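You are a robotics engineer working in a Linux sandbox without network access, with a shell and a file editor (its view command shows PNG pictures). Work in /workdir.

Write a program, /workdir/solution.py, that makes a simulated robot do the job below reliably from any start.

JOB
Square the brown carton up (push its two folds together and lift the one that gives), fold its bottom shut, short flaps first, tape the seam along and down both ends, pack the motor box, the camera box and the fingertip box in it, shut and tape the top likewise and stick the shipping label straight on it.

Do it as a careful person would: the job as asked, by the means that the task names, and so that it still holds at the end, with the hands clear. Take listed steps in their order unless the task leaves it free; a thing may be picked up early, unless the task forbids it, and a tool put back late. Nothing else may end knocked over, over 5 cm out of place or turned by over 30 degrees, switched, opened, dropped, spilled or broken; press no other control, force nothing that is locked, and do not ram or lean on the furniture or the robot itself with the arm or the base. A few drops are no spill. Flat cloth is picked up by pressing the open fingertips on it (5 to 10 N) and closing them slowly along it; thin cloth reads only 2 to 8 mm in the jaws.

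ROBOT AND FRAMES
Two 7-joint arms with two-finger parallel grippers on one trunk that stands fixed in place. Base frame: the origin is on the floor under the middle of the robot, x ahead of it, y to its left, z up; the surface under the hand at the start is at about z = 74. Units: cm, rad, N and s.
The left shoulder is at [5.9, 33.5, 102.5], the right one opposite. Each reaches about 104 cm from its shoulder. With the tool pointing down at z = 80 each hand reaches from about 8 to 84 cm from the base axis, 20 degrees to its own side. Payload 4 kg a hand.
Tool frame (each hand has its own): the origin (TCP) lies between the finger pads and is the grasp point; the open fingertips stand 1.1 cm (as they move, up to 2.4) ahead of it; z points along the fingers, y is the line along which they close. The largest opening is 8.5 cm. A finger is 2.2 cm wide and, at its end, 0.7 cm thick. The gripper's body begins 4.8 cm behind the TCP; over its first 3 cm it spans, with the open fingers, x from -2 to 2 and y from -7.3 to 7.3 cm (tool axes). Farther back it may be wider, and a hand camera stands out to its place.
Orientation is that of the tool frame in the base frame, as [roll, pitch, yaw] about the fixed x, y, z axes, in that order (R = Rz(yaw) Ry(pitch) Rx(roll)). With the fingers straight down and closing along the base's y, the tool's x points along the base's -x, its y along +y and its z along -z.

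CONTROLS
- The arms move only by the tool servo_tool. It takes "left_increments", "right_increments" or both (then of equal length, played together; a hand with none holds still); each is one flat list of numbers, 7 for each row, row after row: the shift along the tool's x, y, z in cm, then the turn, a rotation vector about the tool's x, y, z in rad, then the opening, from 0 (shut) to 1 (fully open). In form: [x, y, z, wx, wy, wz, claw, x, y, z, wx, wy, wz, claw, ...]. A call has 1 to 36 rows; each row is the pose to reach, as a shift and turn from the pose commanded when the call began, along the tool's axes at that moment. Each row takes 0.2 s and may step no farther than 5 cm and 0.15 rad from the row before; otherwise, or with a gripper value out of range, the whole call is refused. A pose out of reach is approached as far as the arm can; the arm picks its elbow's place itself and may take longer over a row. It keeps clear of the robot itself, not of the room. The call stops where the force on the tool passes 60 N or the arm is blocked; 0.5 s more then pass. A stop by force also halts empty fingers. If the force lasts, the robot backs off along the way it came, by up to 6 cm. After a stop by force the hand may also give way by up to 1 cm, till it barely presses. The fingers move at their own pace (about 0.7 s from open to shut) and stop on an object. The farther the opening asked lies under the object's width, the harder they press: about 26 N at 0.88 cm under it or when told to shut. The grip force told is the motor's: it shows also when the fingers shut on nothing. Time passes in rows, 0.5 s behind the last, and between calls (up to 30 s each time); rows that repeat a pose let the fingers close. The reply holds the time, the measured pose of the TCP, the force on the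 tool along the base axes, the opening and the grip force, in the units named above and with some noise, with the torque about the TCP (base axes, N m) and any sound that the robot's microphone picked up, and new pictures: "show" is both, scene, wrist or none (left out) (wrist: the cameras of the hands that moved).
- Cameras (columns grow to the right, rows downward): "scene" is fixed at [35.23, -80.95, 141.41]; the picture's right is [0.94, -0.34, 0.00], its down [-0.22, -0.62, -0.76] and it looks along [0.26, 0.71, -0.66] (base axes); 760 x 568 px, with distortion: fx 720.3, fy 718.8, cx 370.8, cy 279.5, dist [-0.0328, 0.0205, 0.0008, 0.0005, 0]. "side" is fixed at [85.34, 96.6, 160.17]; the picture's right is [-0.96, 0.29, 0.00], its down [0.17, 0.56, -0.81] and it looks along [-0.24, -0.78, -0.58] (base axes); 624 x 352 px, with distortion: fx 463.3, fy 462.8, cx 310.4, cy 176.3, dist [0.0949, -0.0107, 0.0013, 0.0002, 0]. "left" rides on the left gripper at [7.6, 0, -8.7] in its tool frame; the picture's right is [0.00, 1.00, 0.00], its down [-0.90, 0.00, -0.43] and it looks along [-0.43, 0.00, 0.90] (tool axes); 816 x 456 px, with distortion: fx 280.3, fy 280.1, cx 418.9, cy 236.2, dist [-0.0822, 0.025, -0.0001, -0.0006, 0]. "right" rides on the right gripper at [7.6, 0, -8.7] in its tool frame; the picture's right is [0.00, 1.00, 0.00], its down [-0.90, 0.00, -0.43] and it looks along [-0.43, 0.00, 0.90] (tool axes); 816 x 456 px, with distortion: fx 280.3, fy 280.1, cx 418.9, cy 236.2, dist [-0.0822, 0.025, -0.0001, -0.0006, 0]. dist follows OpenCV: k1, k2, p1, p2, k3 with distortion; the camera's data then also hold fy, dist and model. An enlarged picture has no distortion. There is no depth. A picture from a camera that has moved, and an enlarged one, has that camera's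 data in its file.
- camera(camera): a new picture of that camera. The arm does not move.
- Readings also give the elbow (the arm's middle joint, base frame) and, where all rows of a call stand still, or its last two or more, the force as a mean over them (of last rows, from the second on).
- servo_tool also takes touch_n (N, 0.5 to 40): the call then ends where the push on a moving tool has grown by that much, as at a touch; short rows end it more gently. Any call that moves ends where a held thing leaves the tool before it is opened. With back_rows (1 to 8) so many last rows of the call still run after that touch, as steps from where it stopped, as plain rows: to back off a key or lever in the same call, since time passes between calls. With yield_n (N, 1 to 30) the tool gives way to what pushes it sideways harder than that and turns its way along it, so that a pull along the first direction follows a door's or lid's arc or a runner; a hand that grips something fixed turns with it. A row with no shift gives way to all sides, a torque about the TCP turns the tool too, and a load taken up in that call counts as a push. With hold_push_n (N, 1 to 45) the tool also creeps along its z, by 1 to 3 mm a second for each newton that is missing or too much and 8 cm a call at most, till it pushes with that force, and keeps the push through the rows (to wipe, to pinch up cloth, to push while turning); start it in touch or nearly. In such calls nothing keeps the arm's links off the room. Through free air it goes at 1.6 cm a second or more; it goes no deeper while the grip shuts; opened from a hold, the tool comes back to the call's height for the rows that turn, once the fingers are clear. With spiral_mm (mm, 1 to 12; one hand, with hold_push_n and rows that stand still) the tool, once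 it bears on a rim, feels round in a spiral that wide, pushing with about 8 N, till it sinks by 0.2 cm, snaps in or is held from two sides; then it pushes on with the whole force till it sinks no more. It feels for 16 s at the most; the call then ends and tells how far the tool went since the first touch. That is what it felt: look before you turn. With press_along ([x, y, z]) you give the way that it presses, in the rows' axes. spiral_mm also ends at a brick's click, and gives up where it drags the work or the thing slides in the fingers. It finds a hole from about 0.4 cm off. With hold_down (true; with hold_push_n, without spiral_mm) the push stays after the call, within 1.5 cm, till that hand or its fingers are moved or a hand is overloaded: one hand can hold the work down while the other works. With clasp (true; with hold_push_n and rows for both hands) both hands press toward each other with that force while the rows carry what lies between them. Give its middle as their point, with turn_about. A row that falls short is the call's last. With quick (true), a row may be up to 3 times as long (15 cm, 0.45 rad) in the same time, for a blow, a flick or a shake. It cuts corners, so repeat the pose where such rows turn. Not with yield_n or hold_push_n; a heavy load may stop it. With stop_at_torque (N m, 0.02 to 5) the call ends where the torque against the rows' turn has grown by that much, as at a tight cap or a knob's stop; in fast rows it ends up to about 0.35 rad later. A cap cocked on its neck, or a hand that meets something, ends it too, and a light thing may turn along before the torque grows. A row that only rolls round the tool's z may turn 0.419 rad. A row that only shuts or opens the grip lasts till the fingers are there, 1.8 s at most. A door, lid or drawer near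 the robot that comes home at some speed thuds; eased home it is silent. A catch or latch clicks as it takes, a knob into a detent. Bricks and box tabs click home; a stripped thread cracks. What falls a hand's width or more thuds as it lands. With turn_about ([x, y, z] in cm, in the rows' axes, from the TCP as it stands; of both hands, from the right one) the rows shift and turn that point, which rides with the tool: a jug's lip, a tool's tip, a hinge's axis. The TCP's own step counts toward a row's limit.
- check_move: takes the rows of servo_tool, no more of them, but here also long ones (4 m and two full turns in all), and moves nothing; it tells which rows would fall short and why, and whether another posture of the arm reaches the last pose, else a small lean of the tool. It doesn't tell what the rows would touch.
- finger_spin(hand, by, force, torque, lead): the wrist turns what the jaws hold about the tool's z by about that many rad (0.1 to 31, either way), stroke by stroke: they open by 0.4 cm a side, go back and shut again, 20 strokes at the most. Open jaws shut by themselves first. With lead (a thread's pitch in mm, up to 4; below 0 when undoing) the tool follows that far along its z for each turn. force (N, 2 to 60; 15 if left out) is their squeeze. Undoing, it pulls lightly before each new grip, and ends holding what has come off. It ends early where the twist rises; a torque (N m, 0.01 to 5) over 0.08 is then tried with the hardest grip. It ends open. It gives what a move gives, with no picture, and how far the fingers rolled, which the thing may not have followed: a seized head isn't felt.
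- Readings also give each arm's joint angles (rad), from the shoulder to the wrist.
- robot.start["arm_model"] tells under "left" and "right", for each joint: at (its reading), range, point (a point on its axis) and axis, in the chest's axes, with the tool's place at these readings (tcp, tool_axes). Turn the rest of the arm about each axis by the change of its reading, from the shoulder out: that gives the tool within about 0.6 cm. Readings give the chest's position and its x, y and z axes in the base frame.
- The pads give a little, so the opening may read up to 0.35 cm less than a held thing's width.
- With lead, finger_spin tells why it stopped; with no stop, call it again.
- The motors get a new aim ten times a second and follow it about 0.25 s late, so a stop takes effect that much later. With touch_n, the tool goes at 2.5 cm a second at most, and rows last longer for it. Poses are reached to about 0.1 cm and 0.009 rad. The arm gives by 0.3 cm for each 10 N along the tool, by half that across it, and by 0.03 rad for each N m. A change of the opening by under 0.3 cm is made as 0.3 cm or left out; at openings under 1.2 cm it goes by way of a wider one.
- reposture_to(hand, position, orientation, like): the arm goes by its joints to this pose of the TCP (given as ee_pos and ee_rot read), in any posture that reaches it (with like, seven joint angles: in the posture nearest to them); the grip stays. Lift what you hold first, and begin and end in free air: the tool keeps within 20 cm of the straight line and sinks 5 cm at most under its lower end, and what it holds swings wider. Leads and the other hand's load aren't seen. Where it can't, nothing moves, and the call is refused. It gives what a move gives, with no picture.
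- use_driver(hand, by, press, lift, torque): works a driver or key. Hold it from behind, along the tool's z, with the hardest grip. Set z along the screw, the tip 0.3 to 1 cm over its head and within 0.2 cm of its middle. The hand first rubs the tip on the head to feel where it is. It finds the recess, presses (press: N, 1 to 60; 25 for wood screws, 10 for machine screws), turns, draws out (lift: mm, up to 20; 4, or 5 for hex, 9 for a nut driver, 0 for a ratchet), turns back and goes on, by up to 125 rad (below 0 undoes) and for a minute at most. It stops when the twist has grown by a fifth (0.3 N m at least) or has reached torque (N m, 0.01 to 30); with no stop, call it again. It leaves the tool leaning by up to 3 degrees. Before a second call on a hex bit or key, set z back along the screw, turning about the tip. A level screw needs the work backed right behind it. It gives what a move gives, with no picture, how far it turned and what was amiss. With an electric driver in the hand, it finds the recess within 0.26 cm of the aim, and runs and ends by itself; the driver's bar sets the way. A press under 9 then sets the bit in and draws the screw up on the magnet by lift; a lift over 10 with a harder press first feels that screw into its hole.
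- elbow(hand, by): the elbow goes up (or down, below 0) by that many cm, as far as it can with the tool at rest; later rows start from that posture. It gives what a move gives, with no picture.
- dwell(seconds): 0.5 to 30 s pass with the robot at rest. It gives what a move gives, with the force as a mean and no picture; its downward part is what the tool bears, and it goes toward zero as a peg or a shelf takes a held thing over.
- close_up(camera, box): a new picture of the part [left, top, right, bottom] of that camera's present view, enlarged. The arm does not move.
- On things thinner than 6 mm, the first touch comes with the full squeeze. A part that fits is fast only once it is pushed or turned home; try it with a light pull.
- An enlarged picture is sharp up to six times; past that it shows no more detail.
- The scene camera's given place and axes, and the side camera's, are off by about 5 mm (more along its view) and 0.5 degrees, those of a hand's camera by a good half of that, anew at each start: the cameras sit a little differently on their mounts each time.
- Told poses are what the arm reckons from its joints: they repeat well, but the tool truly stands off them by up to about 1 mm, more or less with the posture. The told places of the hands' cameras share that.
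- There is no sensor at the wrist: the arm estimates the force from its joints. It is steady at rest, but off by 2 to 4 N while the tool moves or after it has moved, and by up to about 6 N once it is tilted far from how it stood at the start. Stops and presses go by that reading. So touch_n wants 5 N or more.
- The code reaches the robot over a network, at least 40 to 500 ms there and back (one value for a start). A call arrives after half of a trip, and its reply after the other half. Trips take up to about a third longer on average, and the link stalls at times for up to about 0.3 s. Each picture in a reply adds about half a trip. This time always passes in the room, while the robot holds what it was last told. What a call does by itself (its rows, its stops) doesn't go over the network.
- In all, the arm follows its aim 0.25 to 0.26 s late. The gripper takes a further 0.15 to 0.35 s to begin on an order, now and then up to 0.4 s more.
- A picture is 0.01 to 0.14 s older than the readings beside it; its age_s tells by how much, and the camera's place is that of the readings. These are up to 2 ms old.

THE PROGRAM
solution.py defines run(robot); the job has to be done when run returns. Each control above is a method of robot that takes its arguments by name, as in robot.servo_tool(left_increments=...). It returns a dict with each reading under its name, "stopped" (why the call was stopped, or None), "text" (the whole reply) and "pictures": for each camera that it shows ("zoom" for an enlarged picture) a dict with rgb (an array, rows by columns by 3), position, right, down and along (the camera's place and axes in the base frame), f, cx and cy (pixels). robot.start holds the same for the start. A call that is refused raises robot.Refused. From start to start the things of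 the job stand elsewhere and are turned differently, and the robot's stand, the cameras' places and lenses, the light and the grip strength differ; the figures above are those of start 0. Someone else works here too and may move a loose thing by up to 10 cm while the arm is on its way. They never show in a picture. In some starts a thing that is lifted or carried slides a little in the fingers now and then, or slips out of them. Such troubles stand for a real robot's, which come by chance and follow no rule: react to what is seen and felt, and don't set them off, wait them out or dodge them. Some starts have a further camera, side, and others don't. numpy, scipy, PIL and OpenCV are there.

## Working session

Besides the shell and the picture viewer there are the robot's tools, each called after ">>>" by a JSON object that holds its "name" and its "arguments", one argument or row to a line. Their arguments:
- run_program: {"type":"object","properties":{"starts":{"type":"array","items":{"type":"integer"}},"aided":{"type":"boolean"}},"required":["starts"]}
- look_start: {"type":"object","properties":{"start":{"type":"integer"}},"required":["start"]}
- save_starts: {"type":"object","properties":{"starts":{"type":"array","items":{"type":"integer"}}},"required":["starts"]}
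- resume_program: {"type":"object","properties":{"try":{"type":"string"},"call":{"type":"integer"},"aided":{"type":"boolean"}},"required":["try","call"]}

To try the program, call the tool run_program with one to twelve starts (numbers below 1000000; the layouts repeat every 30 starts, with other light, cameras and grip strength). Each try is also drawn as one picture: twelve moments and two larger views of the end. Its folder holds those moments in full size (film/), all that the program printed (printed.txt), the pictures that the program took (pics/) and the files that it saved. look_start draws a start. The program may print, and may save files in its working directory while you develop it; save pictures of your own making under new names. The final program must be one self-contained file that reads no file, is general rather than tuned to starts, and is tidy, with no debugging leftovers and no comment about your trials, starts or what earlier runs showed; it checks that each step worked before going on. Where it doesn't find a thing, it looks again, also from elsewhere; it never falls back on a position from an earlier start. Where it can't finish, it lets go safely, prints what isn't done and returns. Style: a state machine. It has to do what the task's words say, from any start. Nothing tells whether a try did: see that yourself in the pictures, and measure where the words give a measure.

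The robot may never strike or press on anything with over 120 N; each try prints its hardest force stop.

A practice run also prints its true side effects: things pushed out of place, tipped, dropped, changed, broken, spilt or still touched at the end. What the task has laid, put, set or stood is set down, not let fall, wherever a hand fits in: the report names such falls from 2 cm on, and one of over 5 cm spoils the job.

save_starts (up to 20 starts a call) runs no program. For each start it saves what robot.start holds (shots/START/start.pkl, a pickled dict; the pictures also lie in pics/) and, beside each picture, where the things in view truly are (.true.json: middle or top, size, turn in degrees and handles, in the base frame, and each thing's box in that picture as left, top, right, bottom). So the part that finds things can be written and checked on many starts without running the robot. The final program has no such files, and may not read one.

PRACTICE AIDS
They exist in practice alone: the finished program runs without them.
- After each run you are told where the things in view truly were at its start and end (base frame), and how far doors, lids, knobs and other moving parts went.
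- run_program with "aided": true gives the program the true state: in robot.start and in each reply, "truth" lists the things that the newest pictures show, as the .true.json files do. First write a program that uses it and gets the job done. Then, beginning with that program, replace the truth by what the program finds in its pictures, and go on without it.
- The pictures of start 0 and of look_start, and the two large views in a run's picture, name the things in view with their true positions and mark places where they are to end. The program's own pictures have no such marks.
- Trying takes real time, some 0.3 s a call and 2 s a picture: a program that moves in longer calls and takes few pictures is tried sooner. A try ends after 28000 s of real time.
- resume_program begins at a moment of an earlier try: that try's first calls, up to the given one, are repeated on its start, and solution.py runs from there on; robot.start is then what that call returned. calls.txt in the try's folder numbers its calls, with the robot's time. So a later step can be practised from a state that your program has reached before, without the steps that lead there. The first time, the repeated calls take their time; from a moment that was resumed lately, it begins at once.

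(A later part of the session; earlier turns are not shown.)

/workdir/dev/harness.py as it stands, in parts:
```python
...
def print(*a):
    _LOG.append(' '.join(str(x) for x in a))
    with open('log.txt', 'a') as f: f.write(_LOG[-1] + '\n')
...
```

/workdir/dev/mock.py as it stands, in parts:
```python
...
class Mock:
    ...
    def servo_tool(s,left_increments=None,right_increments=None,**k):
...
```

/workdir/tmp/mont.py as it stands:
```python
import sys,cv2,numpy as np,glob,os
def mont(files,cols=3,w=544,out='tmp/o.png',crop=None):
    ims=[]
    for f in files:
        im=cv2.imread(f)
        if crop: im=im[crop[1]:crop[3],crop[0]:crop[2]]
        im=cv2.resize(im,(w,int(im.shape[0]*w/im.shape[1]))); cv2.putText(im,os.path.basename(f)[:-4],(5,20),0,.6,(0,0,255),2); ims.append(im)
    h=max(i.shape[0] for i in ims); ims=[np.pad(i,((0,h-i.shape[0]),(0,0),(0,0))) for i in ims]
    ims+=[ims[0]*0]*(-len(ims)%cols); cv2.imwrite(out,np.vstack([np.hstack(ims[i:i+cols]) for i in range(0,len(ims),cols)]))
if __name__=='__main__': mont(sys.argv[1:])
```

View /workdir/tmp/o.png

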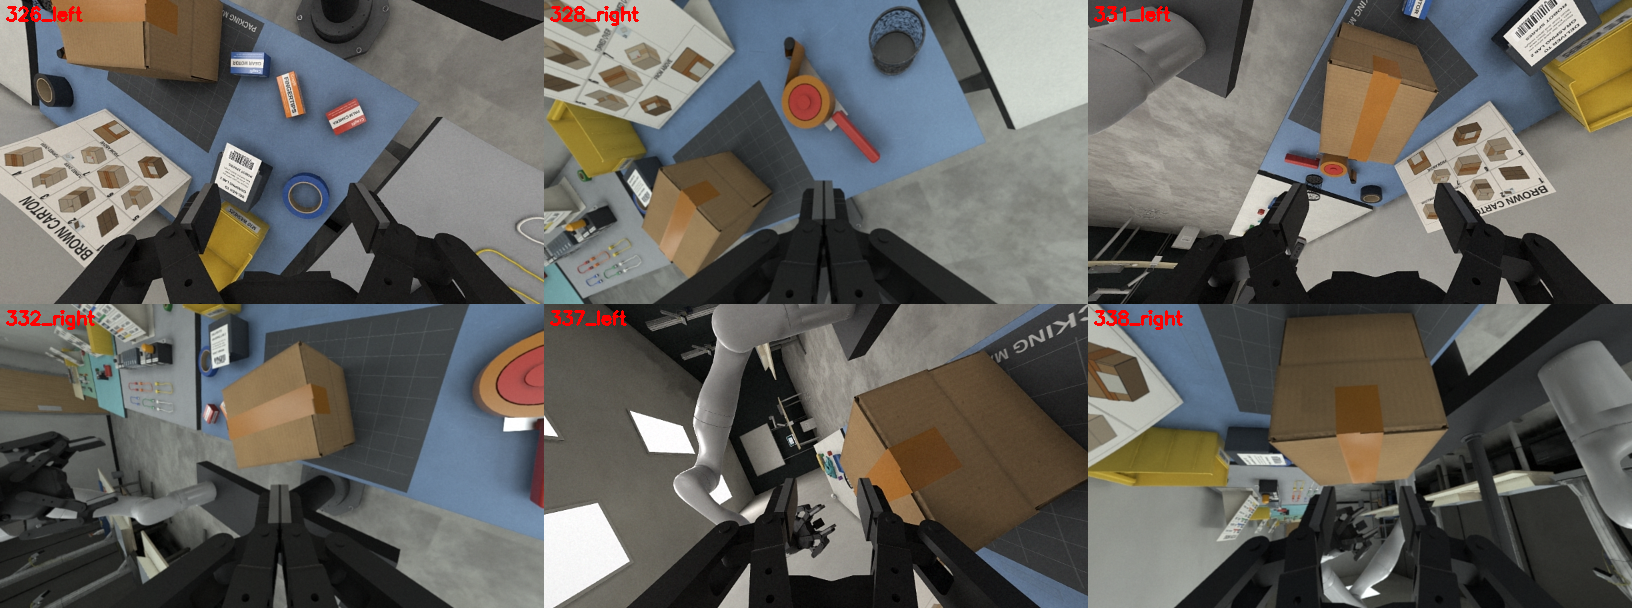

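```bash
cd /workdir; sed -n '/^class Match/,/^def find_mounts/p' parts/c_vision.py | head -110; grep -n "FLAPS" parts/*.py
```

```text
class Match:
    """Compares shapes with pictures: a pixel counts for a shape if it has the colour expected, else against it.

    shape_of gives the shape for a state as it shows to an eye at some place; with `voting`, only so many of its parts count.
    """

    def __init__(self, views, shape_of, hiding=(), voting=None):
        self.views, self.shape_of, self.voting = views, shape_of, voting
        self.masks, self.weights = [view.unhidden(hiding) for view in views], {}

    def tally(self, state):
        """The sum of the pixels' votes, and the number of pixels that voted."""
        votes, voters = 0.0, 0.0
        for k, view in enumerate(self.views):
            shape = self.shape_of(state, view.position)
            parts = [view.outlines(solids) for _, solids in shape]
            pixels = np.vstack([part.reshape(-1, 2) for part in parts] + [np.zeros((0, 2))])
            if not len(pixels):
                continue
            size = view.rgb.shape[1::-1]
            window = np.r_[np.clip(pixels.min(0) - 1, 0, size), np.clip(pixels.max(0) + 2, 0, size)].astype(int)
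            if window[2] > window[0] and window[3] > window[1]:
                image, crop = view.painted(parts, window), np.s_[window[1]:window[3], window[0]:window[2]]
                for number, (colours, _) in enumerate(shape[:self.voting], 1):
                    if (k, colours) not in self.weights:
                        self.weights[k, colours] = ((2 * view.colour(colours) - 1) * self.masks[k]).astype(np.float32)
                    inside = (image == number).view(np.uint8)
                    votes += cv2.mean(self.weights[k, colours][crop], inside)[0] * cv2.countNonZero(inside)
                    voters += cv2.countNonZero(inside & self.masks[k][crop])
        return votes, voters

    def agreement(self, state):
        """The share of the shape's visible pixels that have the colours expected; 0 if hardly any are visible."""
        votes, voters = self.tally(state)
        return 0.5 + 0.5 * votes / voters if voters > 150 else 0.0

    def fit(self, state, steps, halvings=5, hold=0.0):
        """Climbs from a state to the best one near by; steps is {field: first step}. Leaving costs `hold` votes a step."""
        fields, first = list(steps), np.array(list(steps.values()), float)
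        origin = np.array([getattr(state, field) for field in fields], float)

        def moved(by):
            return state._replace(**dict(zip(fields, origin + by * first)))

        def worth(by):
            return self.tally(moved(by))[0] - hold * np.abs(by).sum()

        at = np.zeros(len(fields))
        best = worth(at)
        for size in 0.5 ** np.arange(halvings + 1):
            for _ in range(8):
                before = at
                for step in np.eye(len(fields)) * size:
                    for sign in (1, -1):
                        value = worth(at + sign * step)
                        if value > best:
                            at, best = at + sign * step, value
                            break
                if at is before:
                    break
                value = worth(2 * at - before)
                if value > best:
                    at, best = 2 * at - before, value
        return moved(at)
parts/f_job.py:9:FLAPS = dict.fromkeys(("left", "right", "near", "far"), 8)
parts/f_job.py:443:            self.carton = match.fit(as_tape_tells(views, self.carton), {"x": 1, "y": 1, "yaw": 3, **FLAPS})
parts/f_job.py:778:        yielding = carton._replace(skew=90, **{flap: max(getattr(carton, flap) - 9, -2) for flap in FLAPS})
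parts/f_job.py:799:            self.watch(**FLAPS)
parts/f_job.py:853:            self.watch(**FLAPS)
```

```bash
cd /workdir; for r in runs/06[12]_start*; do echo -n "$(basename $r): "; awk '/^== pack/{p=1} /^== fold_short/{p=0} /^== turn/{t=1} (p||t) && /> watch Carton/{ if ($0 ~ / 1\.0\) true/ && $6 != "90.0") print $6,$8,$9,$10,$11} /^== fold_short/{t=0}' $r/log.txt | tr '\n' '|'; echo; done
```

```text
061_start300: 0.0 -1.5 0.8 -6.5 0.2|-90.0 5.5 0.8 3.5 28.2|-90.0 3.0 3.5 2.4 0.4|-90.0 4.9 1.4 2.4 0.6|-90.0 4.1 1.1 2.0 0.5|
061_start303: 0.0 0.5 0.8 -6.0 0.8|-90.0 1.0 3.0 2.2 31.8|-90.0 1.5 4.1 1.9 1.5|-90.0 -1.5 5.0 1.5 2.0|
061_start304: 0.0 -0.8 0.5 2.0 0.5|-90.0 0.2 1.2 2.0 24.8|-90.0 4.9 2.6 1.9 1.5|-90.0 -1.1 3.0 1.2 2.5|
061_start308: 0.0 -1.8 0.8 0.0 1.0|-90.0 4.2 -0.8 4.2 26.2|-90.0 2.8 2.4 1.9 2.0|-90.0 3.4 4.5 1.6 2.4|-90.0 -2.5 5.4 1.6 2.9|
061_start312: 0.0 0.0 1.0 -15.5 16.0|-90.0 6.0 2.5 4.5 26.2|-90.0 4.5 5.5 2.2 2.1|-90.0 2.2 5.8 2.1 2.6|
061_start313: 0.0 0.5 0.8 0.2 0.2|-90.0 -2.5 2.8 2.0 23.0|-90.0 2.5 4.5 1.1 2.8|-90.0 -1.4 3.6 1.1 1.9|
061_start317: 0.0 -0.8 1.8 0.0 0.0|-90.0 0.8 6.8 2.0 23.2|-90.0 2.0 4.2 0.9 2.2|-90.0 3.8 3.9 1.1 2.5|
061_start319: 0.0 -0.2 0.2 -4.5 1.0|-90.0 1.2 0.0 2.0 31.8|-90.0 4.4 6.1 0.2 34.8|-90.0 2.2 4.1 -0.2 2.9|-90.0 -0.6 4.9 -0.1 2.4|-90.0 2.4 4.8 0.2 2.2|-90.0 0.0 4.4 0.2 2.4|
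061_start320: 0.0 -0.5 1.0 0.8 0.8|-90.0 5.2 2.0 4.2 28.8|-90.0 -2.9 2.9 2.0 1.6|-90.0 -3.0 2.9 2.1 1.5|
061_start322: 0.0 0.0 1.0 -15.8 16.0|-90.0 6.5 2.5 2.2 27.0|-90.0 8.4 4.0 0.2 3.5|-90.0 0.5 4.8 0.5 2.9|
061_start325: 0.0 -0.2 1.0 -4.0 0.2|-90.0 6.0 1.0 4.0 27.8|-90.0 -2.6 4.2 2.0 2.5|-90.0 -1.9 4.5 2.0 2.5|-90.0 3.9 4.2 1.6 1.6|
061_start326: 0.0 -1.8 0.2 -6.8 1.0|-90.0 7.0 -0.8 2.5 24.5|-90.0 6.5 1.4 1.8 1.6|-90.0 -4.4 2.4 1.8 1.8|
062_start331: 0.0 -1.0 1.5 -6.0 0.0|-90.0 4.8 2.5 2.0 27.8|-90.0 -2.2 4.2 1.9 2.0|-90.0 -1.5 4.9 1.8 2.2|-90.0 -4.5 5.1 1.8 2.2|
062_start332: 0.0 -2.0 1.8 -5.0 0.2|-90.0 6.5 1.5 4.8 27.8|-90.0 9.2 5.0 1.4 2.8|-90.0 6.2 5.8 1.5 2.6|-90.0 -1.9 6.2 0.8 3.1|-90.0 -1.5 8.0 0.8 3.4|
062_start334: 0.0 -1.5 1.2 0.2 0.2|-90.0 1.0 6.2 3.5 27.2|-90.0 8.4 5.6 1.4 3.2|-90.0 -2.9 4.2 1.5 2.4|
062_start335: 0.0 -0.2 0.2 -6.2 3.0|-90.0 4.2 0.8 4.8 28.2|-90.0 5.9 5.1 1.9 2.6|-90.0 0.4 5.1 1.2 3.0|
062_start336: 0.0 -1.2 1.0 -15.2 16.0|-90.0 4.5 1.0 3.0 28.5|-90.0 -1.2 1.5 2.0 2.1|-90.0 -3.6 1.5 1.9 1.9|-90.0 2.6 1.9 1.5 1.8|-90.0 3.6 2.1 1.5 2.5|
062_start337: 0.0 -1.5 1.0 -6.2 0.0|-90.0 -0.5 5.0 2.8 31.0|-90.0 -3.9 1.2 2.1 2.8|-90.0 6.4 3.9 1.2 3.1|-90.0 6.5 3.9 1.2 2.9|-90.0 -3.0 1.6 1.8 2.6|-90.0 -3.9 1.6 1.9 2.6|
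062_start339: 0.0 -1.2 1.8 -4.5 1.8|-90.0 4.0 0.8 3.5 25.8|-90.0 -1.2 1.5 1.0 1.6|-90.0 1.5 1.4 1.2 1.5|-90.0 1.9 1.4 1.2 1.5|
062_start340: 0.0 -1.0 0.2 1.0 0.5|-90.0 -1.8 6.8 1.0 47.5|-90.0 3.2 4.2 -0.2 3.2|-90.0 4.5 4.5 -0.2 3.8|-90.0 -1.4 4.0 0.1 2.5|-90.0 3.8 4.1 0.5 2.2|
062_start341: 0.0 -2.0 0.2 -6.0 0.0|-90.0 5.0 0.2 3.0 28.5|-90.0 -4.8 4.0 1.5 1.5|-90.0 -3.8 4.0 1.5 1.6|
062_start344: 0.0 -2.5 2.0 -14.8 16.0|-90.0 5.5 0.2 3.2 29.8|-90.0 -2.1 2.5 1.8 1.6|-90.0 -1.1 2.4 1.6 1.8|
062_start345: 0.0 0.5 1.0 -4.8 4.5|-90.0 0.2 3.0 2.5 31.0|-90.0 4.5 5.0 1.0 3.4|-90.0 3.4 5.8 1.0 3.6|-90.0 -1.9 5.1 1.6 3.5|-90.0 -1.1 5.4 1.4 3.6|
062_start346: 0.0 -1.5 0.2 1.5 1.0|-90.0 -0.8 4.8 2.0 5.5|-90.0 5.9 1.6 1.5 2.0|-90.0 5.2 1.5 1.1 2.1|-90.0 -1.0 2.1 1.4 2.2|
```

```bash
cd /workdir; tail -75 runs/063_start363/calls.txt | tr '\n' ';'; ls runs/063_start363/pics | grep png | tail -32 | tr '\n' ' '
```

```text
203 582.0 s servo_tool;204 584.0 s servo_tool;205 585.8 s servo_tool;206 586.4 s camera;207 591.2 s reposture_to;208 593.7 s reposture_to;209 596.1 s reposture_to;210 597.1 s servo_tool;211 597.5 s camera;212 599.4 s servo_tool;213 602.8 s servo_tool;214 604.7 s servo_tool;215 607.5 s servo_tool;216 610.9 s reposture_to;217 611.3 s camera;218 615.9 s reposture_to;219 616.2 s camera;220 624.7 s reposture_to;221 625.0 s camera;222 632.9 s reposture_to;223 633.3 s camera;224 640.8 s reposture_to;225 641.2 s camera;226 653.0 s reposture_to;227 653.4 s camera;228 659.9 s reposture_to;229 660.2 s camera;230 662.9 s servo_tool;231 668.0 s reposture_to;232 668.3 s camera;233 678.8 s reposture_to;234 679.1 s camera;235 687.5 s reposture_to;236 687.9 s camera;237 695.7 s reposture_to;238 696.0 s camera;239 702.8 s reposture_to;240 703.2 s camera;241 714.7 s reposture_to;242 715.1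 s camera;243 721.3 s reposture_to;244 721.6 s camera;245 724.2 s servo_tool;246 729.2 s reposture_to;247 729.6 s camera;248 740.0 s reposture_to;249 740.3 s camera;250 748.7 s reposture_to;251 749.1 s camera;252 757.0 s reposture_to;253 757.3 s camera;254 764.0 s reposture_to;255 764.4 s camera;256 776.0 s reposture_to;257 776.3 s camera;258 782.6 s reposture_to;259 782.9 s camera;260 785.8 s servo_tool;261 790.8 s reposture_to;262 791.1 s camera;263 801.5 s reposture_to;264 801.9 s camera;265 810.2 s reposture_to;266 810.6 s camera;267 818.5 s reposture_to;268 818.8 s camera;269 825.5 s reposture_to;270 825.9 s camera;271 837.5 s reposture_to;272 837.8 s camera;273 844.2 s reposture_to;274 844.5 s camera;275 847.2 s servo_tool;276 851.3 s reposture_to;277 856.5 s reposture_to;233_right.png 238_right.png 242_right.png 247_right.png 254_right.png 256_right.png 258_right.png 260_right.png 263_left.png 265_right.png 267_left.png 270_right.png 273_right.png 275_right.png 277_right.png 279_left.png 282_right.png 284_left.png 287_right.png 289_right.png 291_right.png 294_right.png 296_left.png 298_right.png 300_left.png 303_right.png 306_right.png 308_right.png 310_right.png 312_left.png 314_right.png 317_left.png 
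```

View /workdir/runs/063_start363/film.png

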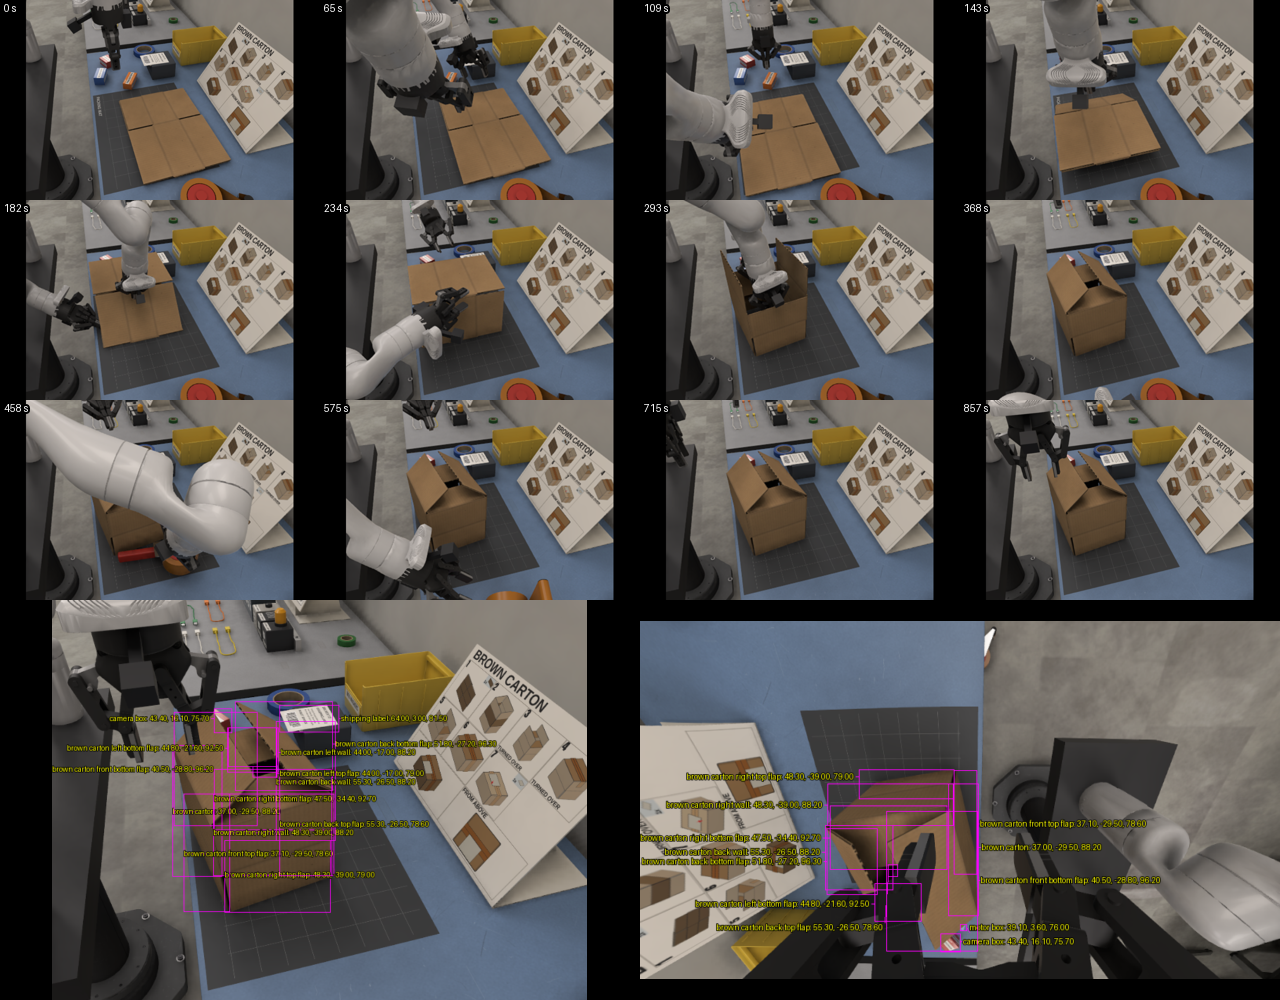

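```bash
cd /workdir; P=runs/063_start363/pics; ls $P | grep png | awk -F_ '$1>=150 && $1<=258' | tr '\n' ' '; echo; sed -n 140,216p runs/063_start363/calls.txt | tr '\n' ';'; python3 tmp/mont.py $(ls $P/*.png | awk -F/ '{split($NF,a,"_"); if (a[1]>=170 && a[1]<=258) print}' | tail -15)
```

```text
154_right.png 162_right.png 163_right.png 165_right.png 167_right.png 170_right.png 174_right.png 179_right.png 184_right.png 186_right.png 189_right.png 191_right.png 194_right.png 204_right.png 206_right.png 209_right.png 213_right.png 217_right.png 223_right.png 229_right.png 231_right.png 233_right.png 238_right.png 242_right.png 247_right.png 254_right.png 256_right.png 258_right.png 
140 410.8 s camera;141 426.3 s reposture_to;142 427.8 s servo_tool;143 429.1 s servo_tool;144 429.5 s camera;145 432.9 s servo_tool;146 435.2 s servo_tool;147 436.8 s servo_tool;148 437.2 s camera;149 441.3 s reposture_to;150 443.7 s reposture_to;151 445.6 s reposture_to;152 448.3 s servo_tool;153 448.6 s camera;154 453.4 s reposture_to;155 453.7 s camera;156 457.5 s reposture_to;157 457.9 s camera;158 463.4 s reposture_to;159 463.8 s camera;160 473.9 s reposture_to;161 475.0 s servo_tool;162 475.3 s camera;163 477.4 s servo_tool;164 479.4 s servo_tool;165 480.9 s servo_tool;166 482.3 s servo_tool;167 483.8 s servo_tool;168 488.6 s servo_tool;169 490.4 s servo_tool;170 498.9 s reposture_to;171 499.2 s camera;172 505.9 s reposture_to;173 506.3 s camera;174 512.2 s reposture_to;175 512.6 s camera;176 520.6 s reposture_to;177 522.2 s servo_tool;178 523.4 s servo_tool;179 523.8 s camera;180 527.3 s servo_tool;181 529.5 s servo_tool;182 531.2 s servo_tool;183 531.5 s camera;184 536.2 s reposture_to;185 538.4 s reposture_to;186 540.4 s reposture_to;187 541.5 s servo_tool;188 541.8 s camera;189 543.7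 s servo_tool;190 547.2 s servo_tool;191 549.3 s servo_tool;192 552.1 s servo_tool;193 555.9 s reposture_to;194 556.2 s camera;195 560.4 s reposture_to;196 560.8 s camera;197 566.5 s reposture_to;198 566.8 s camera;199 575.2 s reposture_to;200 576.8 s servo_tool;201 578.2 s servo_tool;202 578.5 s camera;203 582.0 s servo_tool;204 584.0 s servo_tool;205 585.8 s servo_tool;206 586.4 s camera;207 591.2 s reposture_to;208 593.7 s reposture_to;209 596.1 s reposture_to;210 597.1 s servo_tool;211 597.5 s camera;212 599.4 s servo_tool;213 602.8 s servo_tool;214 604.7 s servo_tool;215 607.5 s servo_tool;216 610.9 s reposture_to;
```

View /workdir/tmp/o.png

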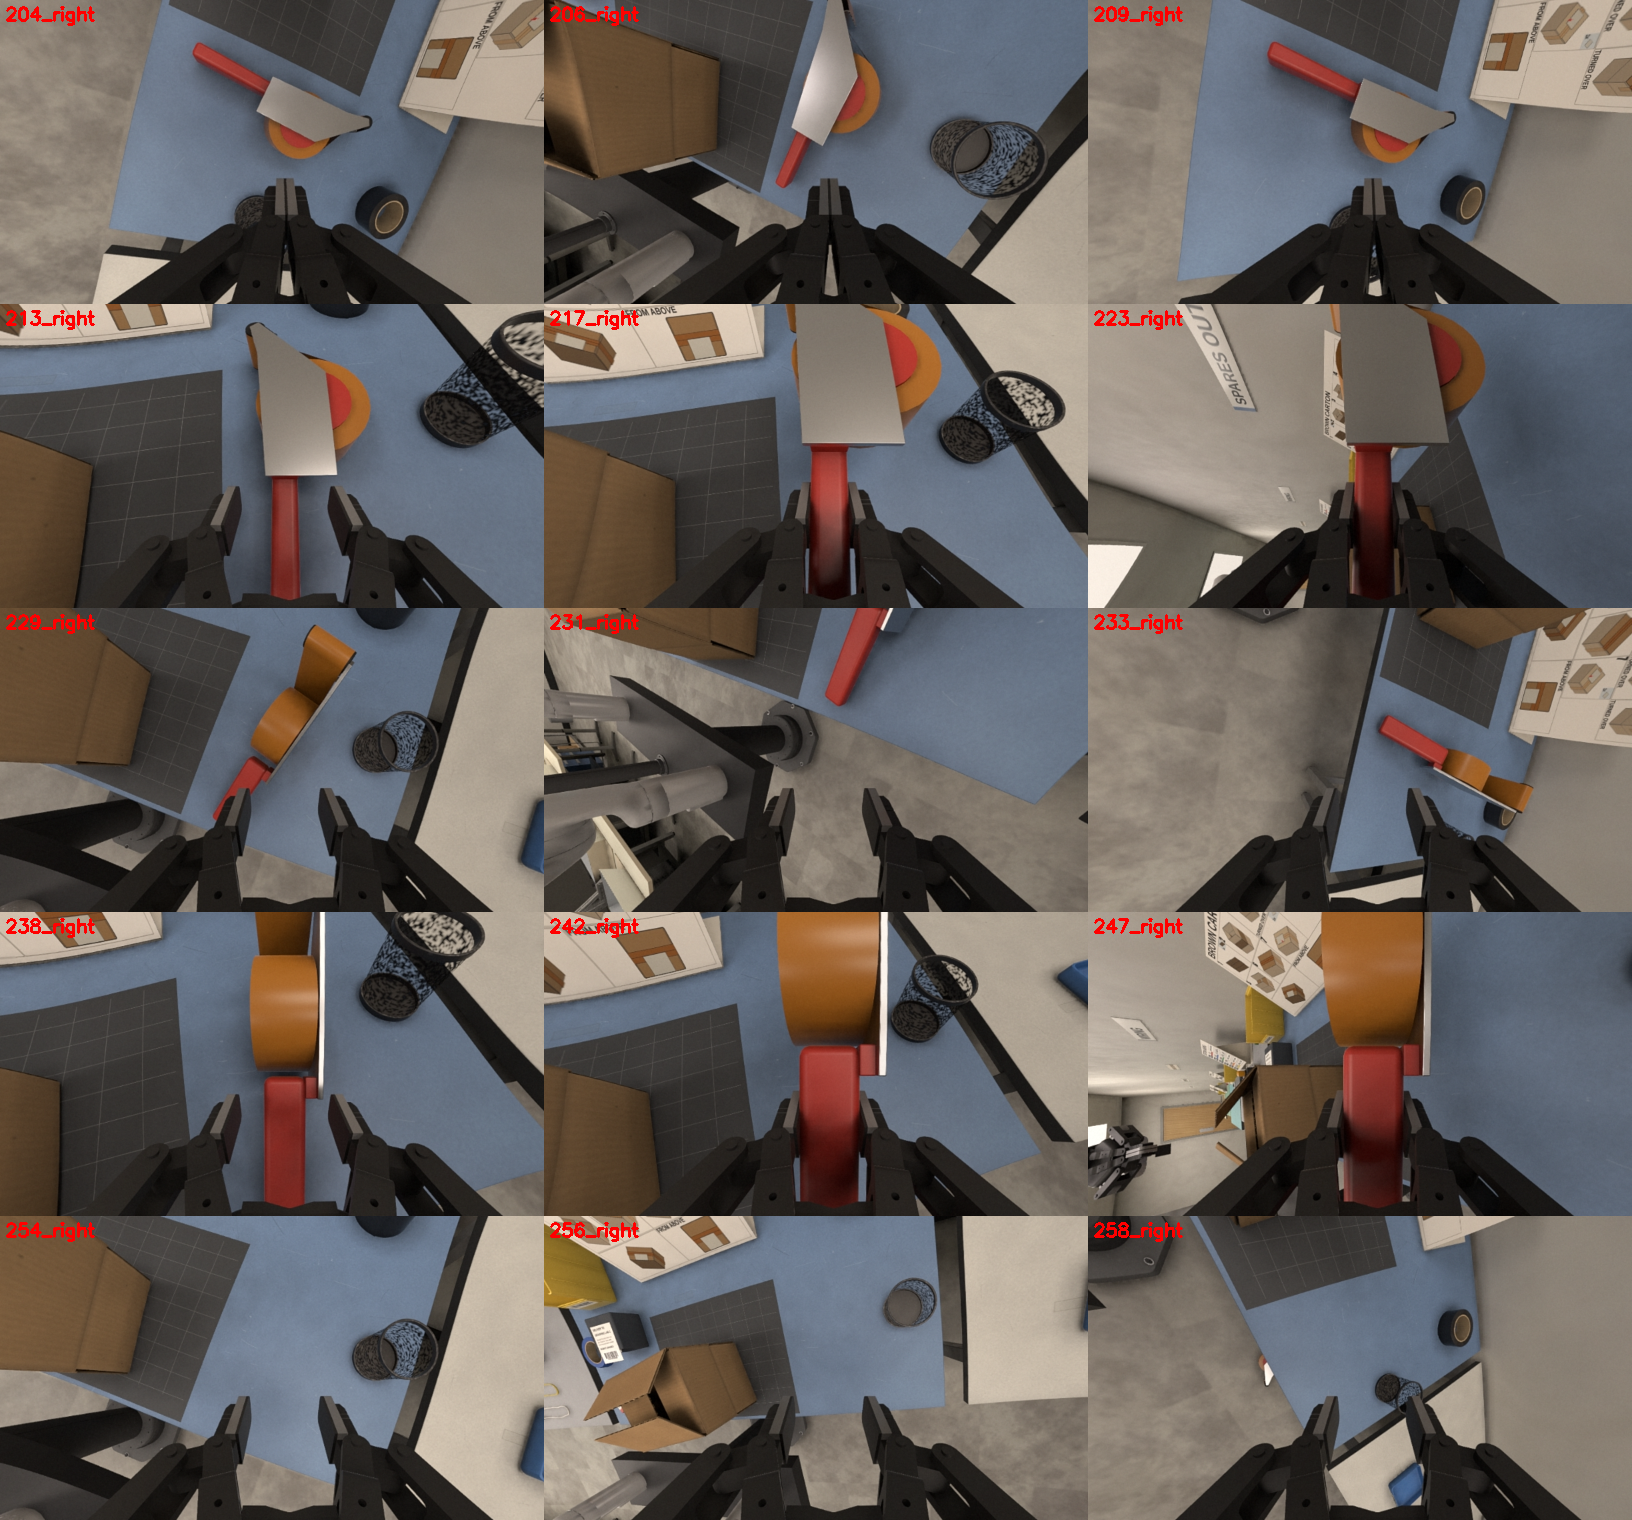

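```bash
cd /workdir; cat > tmp/probe.py <<'E'

def run(robot):
    class R_:
        start = dict(robot.start)
    def say(r, tag):
        g = [t for t in r.get('truth') or [] if 'gun' in t['name']]
        print(tag, r['right_ee_pos'], r['right_ee_rot'], r['right_gripper_width'], r['right_force'], r.get('stopped'), g and {k: g[0][k] for k in g[0] if k in ('centre', 'yaw', 'size', 'tilt')})
    r = robot.servo_tool(right_increments=[0, 0, 0, 0, 0, 0, 0], show='both'); say(r, 'held')
    r = robot.servo_tool(right_increments=[0, 0, 0, 0, 0, 0, .55] * 3, show='both'); say(r, 'open')
    R = Rotation.from_euler('xyz', r['right_ee_rot']).as_matrix()
    r = robot.servo_tool(right_increments=[0, 0, -1.7, 0, 0, 0, .55, 0, 0, -3.3, 0, 0, 0, .55, 0, 0, -5, 0, 0, 0, .55], show='both'); say(r, 'back')
    for k in range(3):
        d = (Z @ R) * 2.2
        r = robot.servo_tool(right_increments=[*map(float, d), 0, 0, 0, .55, *map(float, 2 * d), 0, 0, 0, .55], show='both'); say(r, 'up')
E
cat parts/a_base.py tmp/probe.py > solution.py
```

```text
(no output)
```

>>> {"name": "resume_program", "arguments": {
  "try": "063_start363",
  "call": 213,
  "aided": true
}}

```text
start 363: the program ran to its end; ended at 613 s after 6 calls; force stops 0; side effects: none; picture: runs/064_start363/film.png
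truly, at the start (base frame, cm): brown carton middle [59.2, -23.9, 74.2], turned -88.0 degrees; motor box middle [39.1, 3.6, 76.0], turned -106.0 degrees; brown carton inside top [54.8, -24.1, 83.4], turned -88.0 degrees; camera box middle [43.4, 16.1, 75.7], turned 116.0 degrees; fingertip box middle [51.5, -2.5, 75.5], turned 63.0 degrees; shipping label middle [64.0, 3.0, 81.5], turned -90.0 degrees; label feeder middle [66.6, 3.0, 77.7], turned -90.0 degrees; masking tape middle [63.5, 22.0, 75.2], turned -90.0 degrees; brown carton back bottom flap middle [50.2, -42.4, 75.2], turned to 0.0 degrees (shut 90.0, open 0.0); brown carton left bottom flap middle [49.9, -22.3, 74.9], turned to 0.0 degrees (shut 90.0, open 0.0); brown carton front bottom flap middle [49.5, -24.3, 74.2], turned to 0.0 degrees (shut 90.0, open 0.0); brown carton right bottom flap middle [50.7, -44.3, 74.5], turned to -0.0 degrees (shut 90.0, open 0.0); brown carton back wall middle [59.9, -42.1, 75.2], turned to 178.0 degrees (shut 90.0, open 0.0); brown carton left wall middle [59.1, -22.0, 74.9], turned to 2.0 degrees (shut 90.0, open 0.0); brown carton right wall middle [60.0, -44.0, 74.5], turned to 2.0 degrees (shut 90.0, open 0.0); brown carton left top flap middle [68.4, -21.6, 74.9], turned to 0.0 degrees (shut 90.0, open 0.0)
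truly, at the end (base frame, cm): brown carton middle [37.0, -29.5, 88.2], turned -79.0 degrees; motor box middle [39.1, 3.6, 76.0], turned -106.0 degrees; brown carton inside top [46.1, -27.8, 92.7], turned -79.0 degrees; camera box middle [43.4, 16.1, 75.7], turned 116.0 degrees; fingertip box middle [51.5, -2.5, 75.5], turned 63.0 degrees; shipping label middle [64.0, 3.0, 81.5], turned -90.0 degrees; brown carton front bottom flap middle [40.5, -28.8, 96.2], turned to 50.5 degrees (shut 90.0, open 0.0); brown carton back bottom flap middle [51.8, -27.2, 96.3], turned to 50.5 degrees (shut 90.0, open 0.0); brown carton left bottom flap middle [44.8, -21.6, 92.5], turned to 94.8 degrees (shut 90.0, open 0.0); red tape gun middle [50.3, -67.7, 76.9], turned -18.0 degrees; brown carton left wall middle [44.0, -17.0, 88.2], turned to 88.2 degrees (shut 90.0, open 0.0); brown carton right bottom flap middle [47.5, -34.4, 92.7], turned to 93.3 degrees (shut 90.0, open 0.0); brown carton back wall middle [55.3, -26.5, 88.2], turned to 91.8 degrees (shut 90.0, open 0.0); pen pot middle [57.5, -82.0, 78.9], turned -90.0 degrees; brown carton right wall middle [48.3, -39.0, 88.2], turned to 88.2 degrees (shut 90.0, open 0.0); brown carton left top flap middle [44.0, -17.0, 79.0], turned to -0.0 degrees (shut 90.0, open 0.0)
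truly, parts that move: brown carton back bottom flap turns from 90 (shut) to 0 (open) degrees: 0 at the start, 0 to 90.4 on the way, 50.5 at the end; brown carton left bottom flap turns from 90 (shut) to 0 (open) degrees: 0 at the start, 0 to 161.2 on the way, 94.8 at the end; brown carton front bottom flap turns from 90 (shut) to 0 (open) degrees: 0 at the start, 0 to 90.5 on the way, 50.5 at the end; brown carton right bottom flap turns from 90 (shut) to 0 (open) degrees: -0 at the start, -0 to 158.6 on the way, 93.3 at the end; brown carton back wall turns from 90 (shut) to 0 (open) degrees: 178 at the start, 45 to 178 on the way, 91.8 at the end; brown carton left wall turns from 90 (shut) to 0 (open) degrees: 2 at the start, 2 to 135 on the way, 88.2 at the end; brown carton right wall turns from 90 (shut) to 0 (open) degrees: 2 at the start, 2 to 135 on the way, 88.2 at the end; brown carton left top flap turns from 90 (shut) to 0 (open) degrees: 0 at the start, 0 to 0 on the way, -0 at the end
held [49.12, -64.84, 80.95] [-2.237, -0.316, -0.555] 3.4 [2.2, 2.4, 4.8] None {'centre': [56.1, -64.8, 79.8], 'size': [30.7, 12.5, 5.8], 'yaw': -12.0, 'tilt': 42}
open [49.14, -64.86, 80.81] [-2.241, -0.303, -0.557] 4.76 [2.6, 2.5, 2.0] None {'centre': [56.1, -65.9, 79.1], 'size': [30.7, 12.5, 5.8], 'yaw': -19.0, 'tilt': 20}
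back [46.28, -67.62, 83.82] [-2.241, -0.303, -0.555] 4.68 [3.8, 2.2, 1.7] None {'centre': [52.7, -67.0, 80.6], 'size': [30.7, 12.5, 5.8], 'yaw': -6.0, 'tilt': 34}
up [46.25, -67.57, 88.22] [-2.243, -0.305, -0.555] 4.68 [2.3, 2.9, 2.0] None {'centre': [52.2, -65.6, 82.2], 'size': [30.7, 12.5, 5.8], 'yaw': -2.0, 'tilt': 55}
up [46.26, -67.58, 92.66] [-2.243, -0.307, -0.555] 4.63 [2.9, 2.3, 2.6] None {'centre': [50.3, -67.7, 76.9], 'size': [30.7, 12.5, 5.8], 'yaw': -18.0, 'tilt': 0}
up [46.21, -67.54, 97.0] [-2.243, -0.307, -0.555] 4.63 [1.9, 2.1, 5.1] None {'centre': [50.3, -67.7, 76.9], 'size': [30.7, 12.5, 5.8], 'yaw': -18.0, 'tilt': 0}
```

```bash
cd /workdir; ls runs/064_start363/pics; python3 tmp/mont.py $(ls runs/064_start363/pics/*right.png | tail -6)
```

```text
251_right.json
251_right.png
251_scene.json
251_scene.png
252_right.json
252_right.png
252_scene.json
252_scene.png
253_right.json
253_right.png
253_scene.json
253_scene.png
254_right.json
254_right.png
254_scene.json
254_scene.png
255_right.json
255_right.png
255_scene.json
255_scene.png
256_right.json
256_right.png
256_scene.json
256_scene.png
```

View /workdir/tmp/o.png

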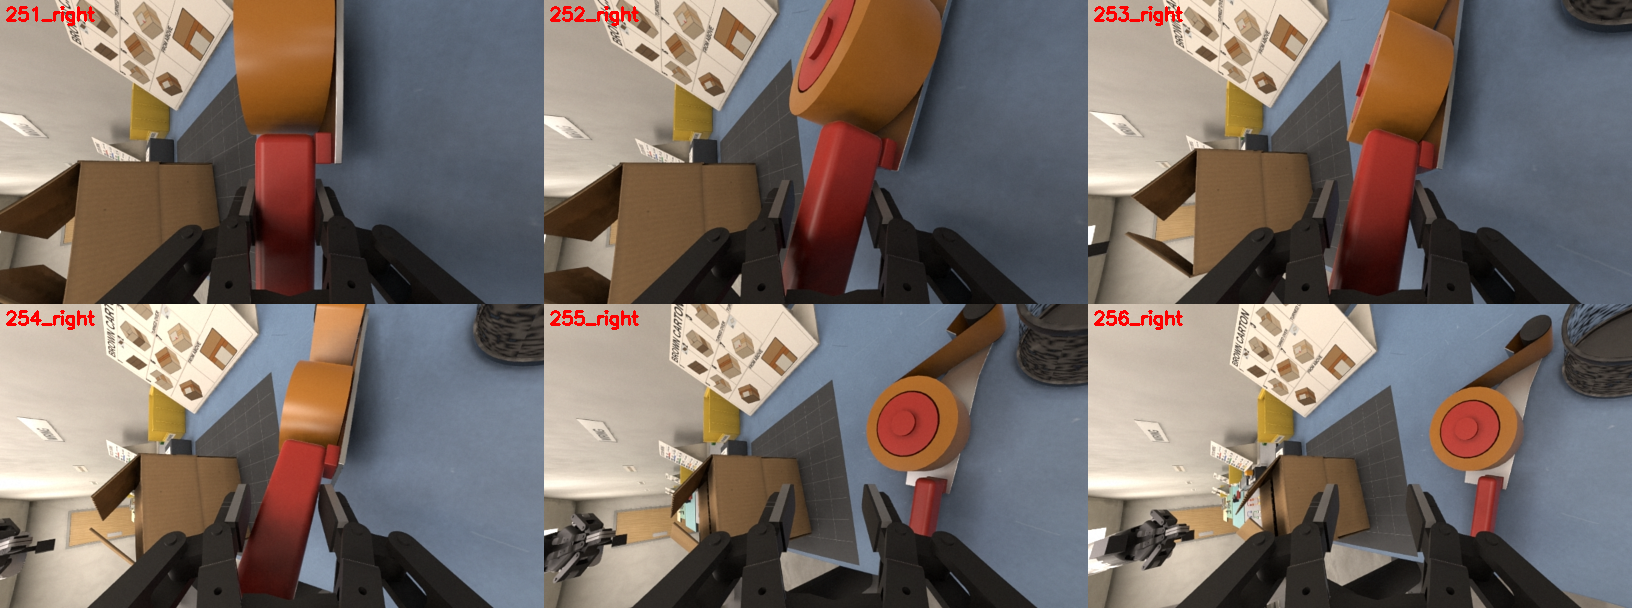

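```bash
cd /workdir; cat > tmp/probe.py <<'E'

def run(robot):
    def say(r, tag):
        g = [t for t in r.get('truth') or [] if 'gun' in t['name']]
        print(tag, r['right_ee_pos'], r['right_gripper_width'], r['right_force'], r.get('stopped'), g and {k: g[0][k] for k in g[0] if k in ('centre', 'yaw', 'tilt')})
    O = 1.0
    r = robot.servo_tool(right_increments=[0, 0, 0, 0, 0, 0, O] * 3, show='wrist'); say(r, 'open')
    R = Rotation.from_euler('xyz', r['right_ee_rot']).as_matrix()
    for k in range(2):
        r = robot.servo_tool(right_increments=[0, 0, -2, 0, 0, 0, O, 0, 0, -4, 0, 0, 0, O], show='wrist'); say(r, 'back')
    for k in range(3):
        d = (Z @ R) * 2.2
        r = robot.servo_tool(right_increments=[*map(float, d), 0, 0, 0, O, *map(float, 2 * d), 0, 0, 0, O], show='wrist'); say(r, 'up')
E
cat parts/a_base.py tmp/probe.py > solution.py
```

```text
(no output)
```

>>> {"name": "resume_program", "arguments": {
  "try": "063_start363",
  "call": 213,
  "aided": true
}}

```text
start 363: the program ran to its end; ended at 613 s after 6 calls; force stops 0; side effects: none; picture: runs/065_start363/film.png
truly, at the start (base frame, cm): brown carton middle [59.2, -23.9, 74.2], turned -88.0 degrees; motor box middle [39.1, 3.6, 76.0], turned -106.0 degrees; brown carton inside top [54.8, -24.1, 83.4], turned -88.0 degrees; camera box middle [43.4, 16.1, 75.7], turned 116.0 degrees; fingertip box middle [51.5, -2.5, 75.5], turned 63.0 degrees; shipping label middle [64.0, 3.0, 81.5], turned -90.0 degrees; label feeder middle [66.6, 3.0, 77.7], turned -90.0 degrees; masking tape middle [63.5, 22.0, 75.2], turned -90.0 degrees; brown carton back bottom flap middle [50.2, -42.4, 75.2], turned to 0.0 degrees (shut 90.0, open 0.0); brown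 carton left bottom flap middle [49.9, -22.3, 74.9], turned to 0.0 degrees (shut 90.0, open 0.0); brown carton front bottom flap middle [49.5, -24.3, 74.2], turned to 0.0 degrees (shut 90.0, open 0.0); brown carton right bottom flap middle [50.7, -44.3, 74.5], turned to -0.0 degrees (shut 90.0, open 0.0); brown carton back wall middle [59.9, -42.1, 75.2], turned to 178.0 degrees (shut 90.0, open 0.0); brown carton left wall middle [59.1, -22.0, 74.9], turned to 2.0 degrees (shut 90.0, open 0.0); brown carton right wall middle [60.0, -44.0, 74.5], turned to 2.0 degrees (shut 90.0, open 0.0); brown carton left top flap middle [68.4, -21.6, 74.9], turned to 0.0 degrees (shut 90.0, open 0.0)
truly, at the end (base frame, cm): brown carton middle [37.0, -29.5, 88.2], turned -79.0 degrees; motor box middle [39.1, 3.6, 76.0], turned -106.0 degrees; brown carton inside top [46.1, -27.8, 92.7], turned -79.0 degrees; camera box middle [43.4, 16.1, 75.7], turned 116.0 degrees; fingertip box middle [51.5, -2.5, 75.5], turned 63.0 degrees; shipping label middle [64.0, 3.0, 81.5], turned -90.0 degrees; brown carton front bottom flap middle [40.5, -28.8, 96.2], turned to 50.5 degrees (shut 90.0, open 0.0); brown carton back bottom flap middle [51.8, -27.2, 96.3], turned to 50.5 degrees (shut 90.0, open 0.0); brown carton left bottom flap middle [44.8, -21.6, 92.5], turned to 94.8 degrees (shut 90.0, open 0.0); brown carton left wall middle [44.0, -17.0, 88.2], turned to 88.2 degrees (shut 90.0, open 0.0); brown carton right bottom flap middle [47.5, -34.4, 92.7], turned to 93.3 degrees (shut 90.0, open 0.0); brown carton back wall middle [55.3, -26.5, 88.2], turned to 91.8 degrees (shut 90.0, open 0.0); red tape gun middle [55.4, -66.0, 76.9], turned -21.0 degrees; pen pot middle [57.5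, -82.0, 78.9], turned -90.0 degrees; brown carton right wall middle [48.3, -39.0, 88.2], turned to 88.2 degrees (shut 90.0, open 0.0); brown carton left top flap middle [44.0, -17.0, 79.0], turned to -0.0 degrees (shut 90.0, open 0.0)
truly, parts that move: brown carton back bottom flap turns from 90 (shut) to 0 (open) degrees: 0 at the start, 0 to 50.5 on the way, 50.5 at the end; brown carton left bottom flap turns from 90 (shut) to 0 (open) degrees: 0 at the start, 0 to 94.8 on the way, 94.8 at the end; brown carton front bottom flap turns from 90 (shut) to 0 (open) degrees: 0 at the start, 0 to 50.5 on the way, 50.5 at the end; brown carton right bottom flap turns from 90 (shut) to 0 (open) degrees: -0 at the start, -0 to 93.3 on the way, 93.3 at the end; brown carton back wall turns from 90 (shut) to 0 (open) degrees: 178 at the start, 91.8 to 178 on the way, 91.8 at the end; brown carton left wall turns from 90 (shut) to 0 (open) degrees: 2 at the start, 2 to 88.2 on the way, 88.2 at the end; brown carton right wall turns from 90 (shut) to 0 (open) degrees: 2 at the start, 2 to 88.2 on the way, 88.2 at the end; brown carton left top flap turns from 90 (shut) to 0 (open) degrees: 0 at the start, 0 to 0 on the way, -0 at the end
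open [49.1, -64.79, 80.79] 8.53 [1.3, 2.3, 2.5] None {'centre': [55.5, -66.6, 78.3], 'yaw': -14.0, 'tilt': 14}
back [46.8, -67.04, 83.22] 8.53 [4.4, 0.6, 4.4] None {'centre': [55.4, -66.0, 76.9], 'yaw': -21.0, 'tilt': 0}
back [44.55, -69.31, 85.58] 8.53 [1.9, 2.3, 4.8] None {'centre': [55.4, -66.0, 76.9], 'yaw': -21.0, 'tilt': 0}
up [44.54, -69.29, 89.98] 8.53 [1.8, 2.5, 2.9] None {'centre': [55.4, -66.0, 76.9], 'yaw': -21.0, 'tilt': 0}
up [44.49, -69.32, 94.34] 8.53 [4.0, 0.7, 4.9] None {'centre': [55.4, -66.0, 76.9], 'yaw': -21.0, 'tilt': 0}
up [44.5, -69.33, 98.82] 8.53 [0.4, 2.3, 3.6] None {'centre': [55.4, -66.0, 76.9], 'yaw': -21.0, 'tilt': 0}
```

```bash
cd /workdir; cat tmp/ed.py; cat > tmp/e1.py <<'E'
exec(open('/workdir/tmp/ed.py').read())
E
grep -l "measure_grip True Grip([^)]* \(90.0\|-90.0\|-180.0\) -\?1.0)" runs/*/log.txt | while read f; do echo $f $(grep -c . $f) $(grep -B3 "measure_grip True Grip([^)]* \(90.0\|-90.0\|-180.0\) -\?1.0)" $f | grep -A3 "== return_gun" | grep -o "call [0-9]*\|Grip(.*)" | tr '\n' ' '); done
```

```text
import glob
def sub(old,new,count=1):
    hits=[f for f in glob.glob('/workdir/parts/[a-z]_*.py') if old in open(f).read()]
    assert len(hits)==1,(len(hits),old[:80]); s=open(hits[0]).read(); assert s.count(old)==count,(s.count(old),old[:80])
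    open(hits[0],'w').write(s.replace(old,new))
def redef(name,new):
    """replace a def (top-level or method) by new text"""
    import re
    for f in glob.glob('/workdir/parts/[a-z]_*.py'):
        L=open(f).read().split('\n'); idx=[i for i,l in enumerate(L) if re.match(r'( {4})?def %s\('%name,l) and (l.startswith(' ')==new.startswith(' ') or not new)]
        if not idx: continue
        assert len(idx)==1,(name,idx); i=idx[0]; ind=len(L[i])-len(L[i].lstrip()); j=i+1
        while j<len(L) and (not L[j].strip() or len(L[j])-len(L[j].lstrip())>ind): j+=1
        if new:
            while not L[j-1].strip(): j-=1
        L[i:j]=new.rstrip('\n').split('\n') if new else []; open(f,'w').write('\n'.join(L)); return
    raise KeyError(name)
runs/046_start23/log.txt 138 call 150 Grip(-7.6 0.6 46.2 90.0 -1.0)
runs/047_start16/log.txt 857 call 145 Grip(-9.1 0.4 -20.2 -90.0 -1.0)
runs/047_start19/log.txt 980 call 148 Grip(-8.8 0.3 40.2 -90.0 -1.0) call 207 Grip(-8.5 0.3 24.2 -90.0 -1.0)
runs/047_start25/log.txt 618 call 139 Grip(-9.8 1.2 55.0 90.0 -1.0)
runs/047_start26/log.txt 350 call 152 Grip(-7.6 0.3 4.2 -90.0 -1.0)
runs/052_start10/log.txt 338 call 181 Grip(-6.5 0.5 -3.0 -180.0 -1.0) call 206 Grip(-7.3 0.6 40.4 -180.0 -1.0) call 230 Grip(-8.9 -0.2 -21.2 -180.0 -1.0) call 255 Grip(-6.6 0.8 21.7 -180.0 -1.0) call 278 Grip(-7.4 -0.5 -15.1 -90.0 -1.0) call 298 Grip(-9.8 0.3 -8.9 -90.0 -1.0)
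runs/053_start20/log.txt 161 call 213 Grip(-7.4 0.3 34.6 -180.0 -1.0) call 238 Grip(-7.9 0.3 43.8 -90.0 -1.0)
runs/056_start90/log.txt 842 call 457 Grip(-7.3 0.9 42.9 -180.0 -1.0) call 481 Grip(-6.2 0.3 1.8 -90.0 -1.0)
runs/062_start334/log.txt 848 call 415 Grip(-6.7 0.3 -17.2 -90.0 -1.0)
```

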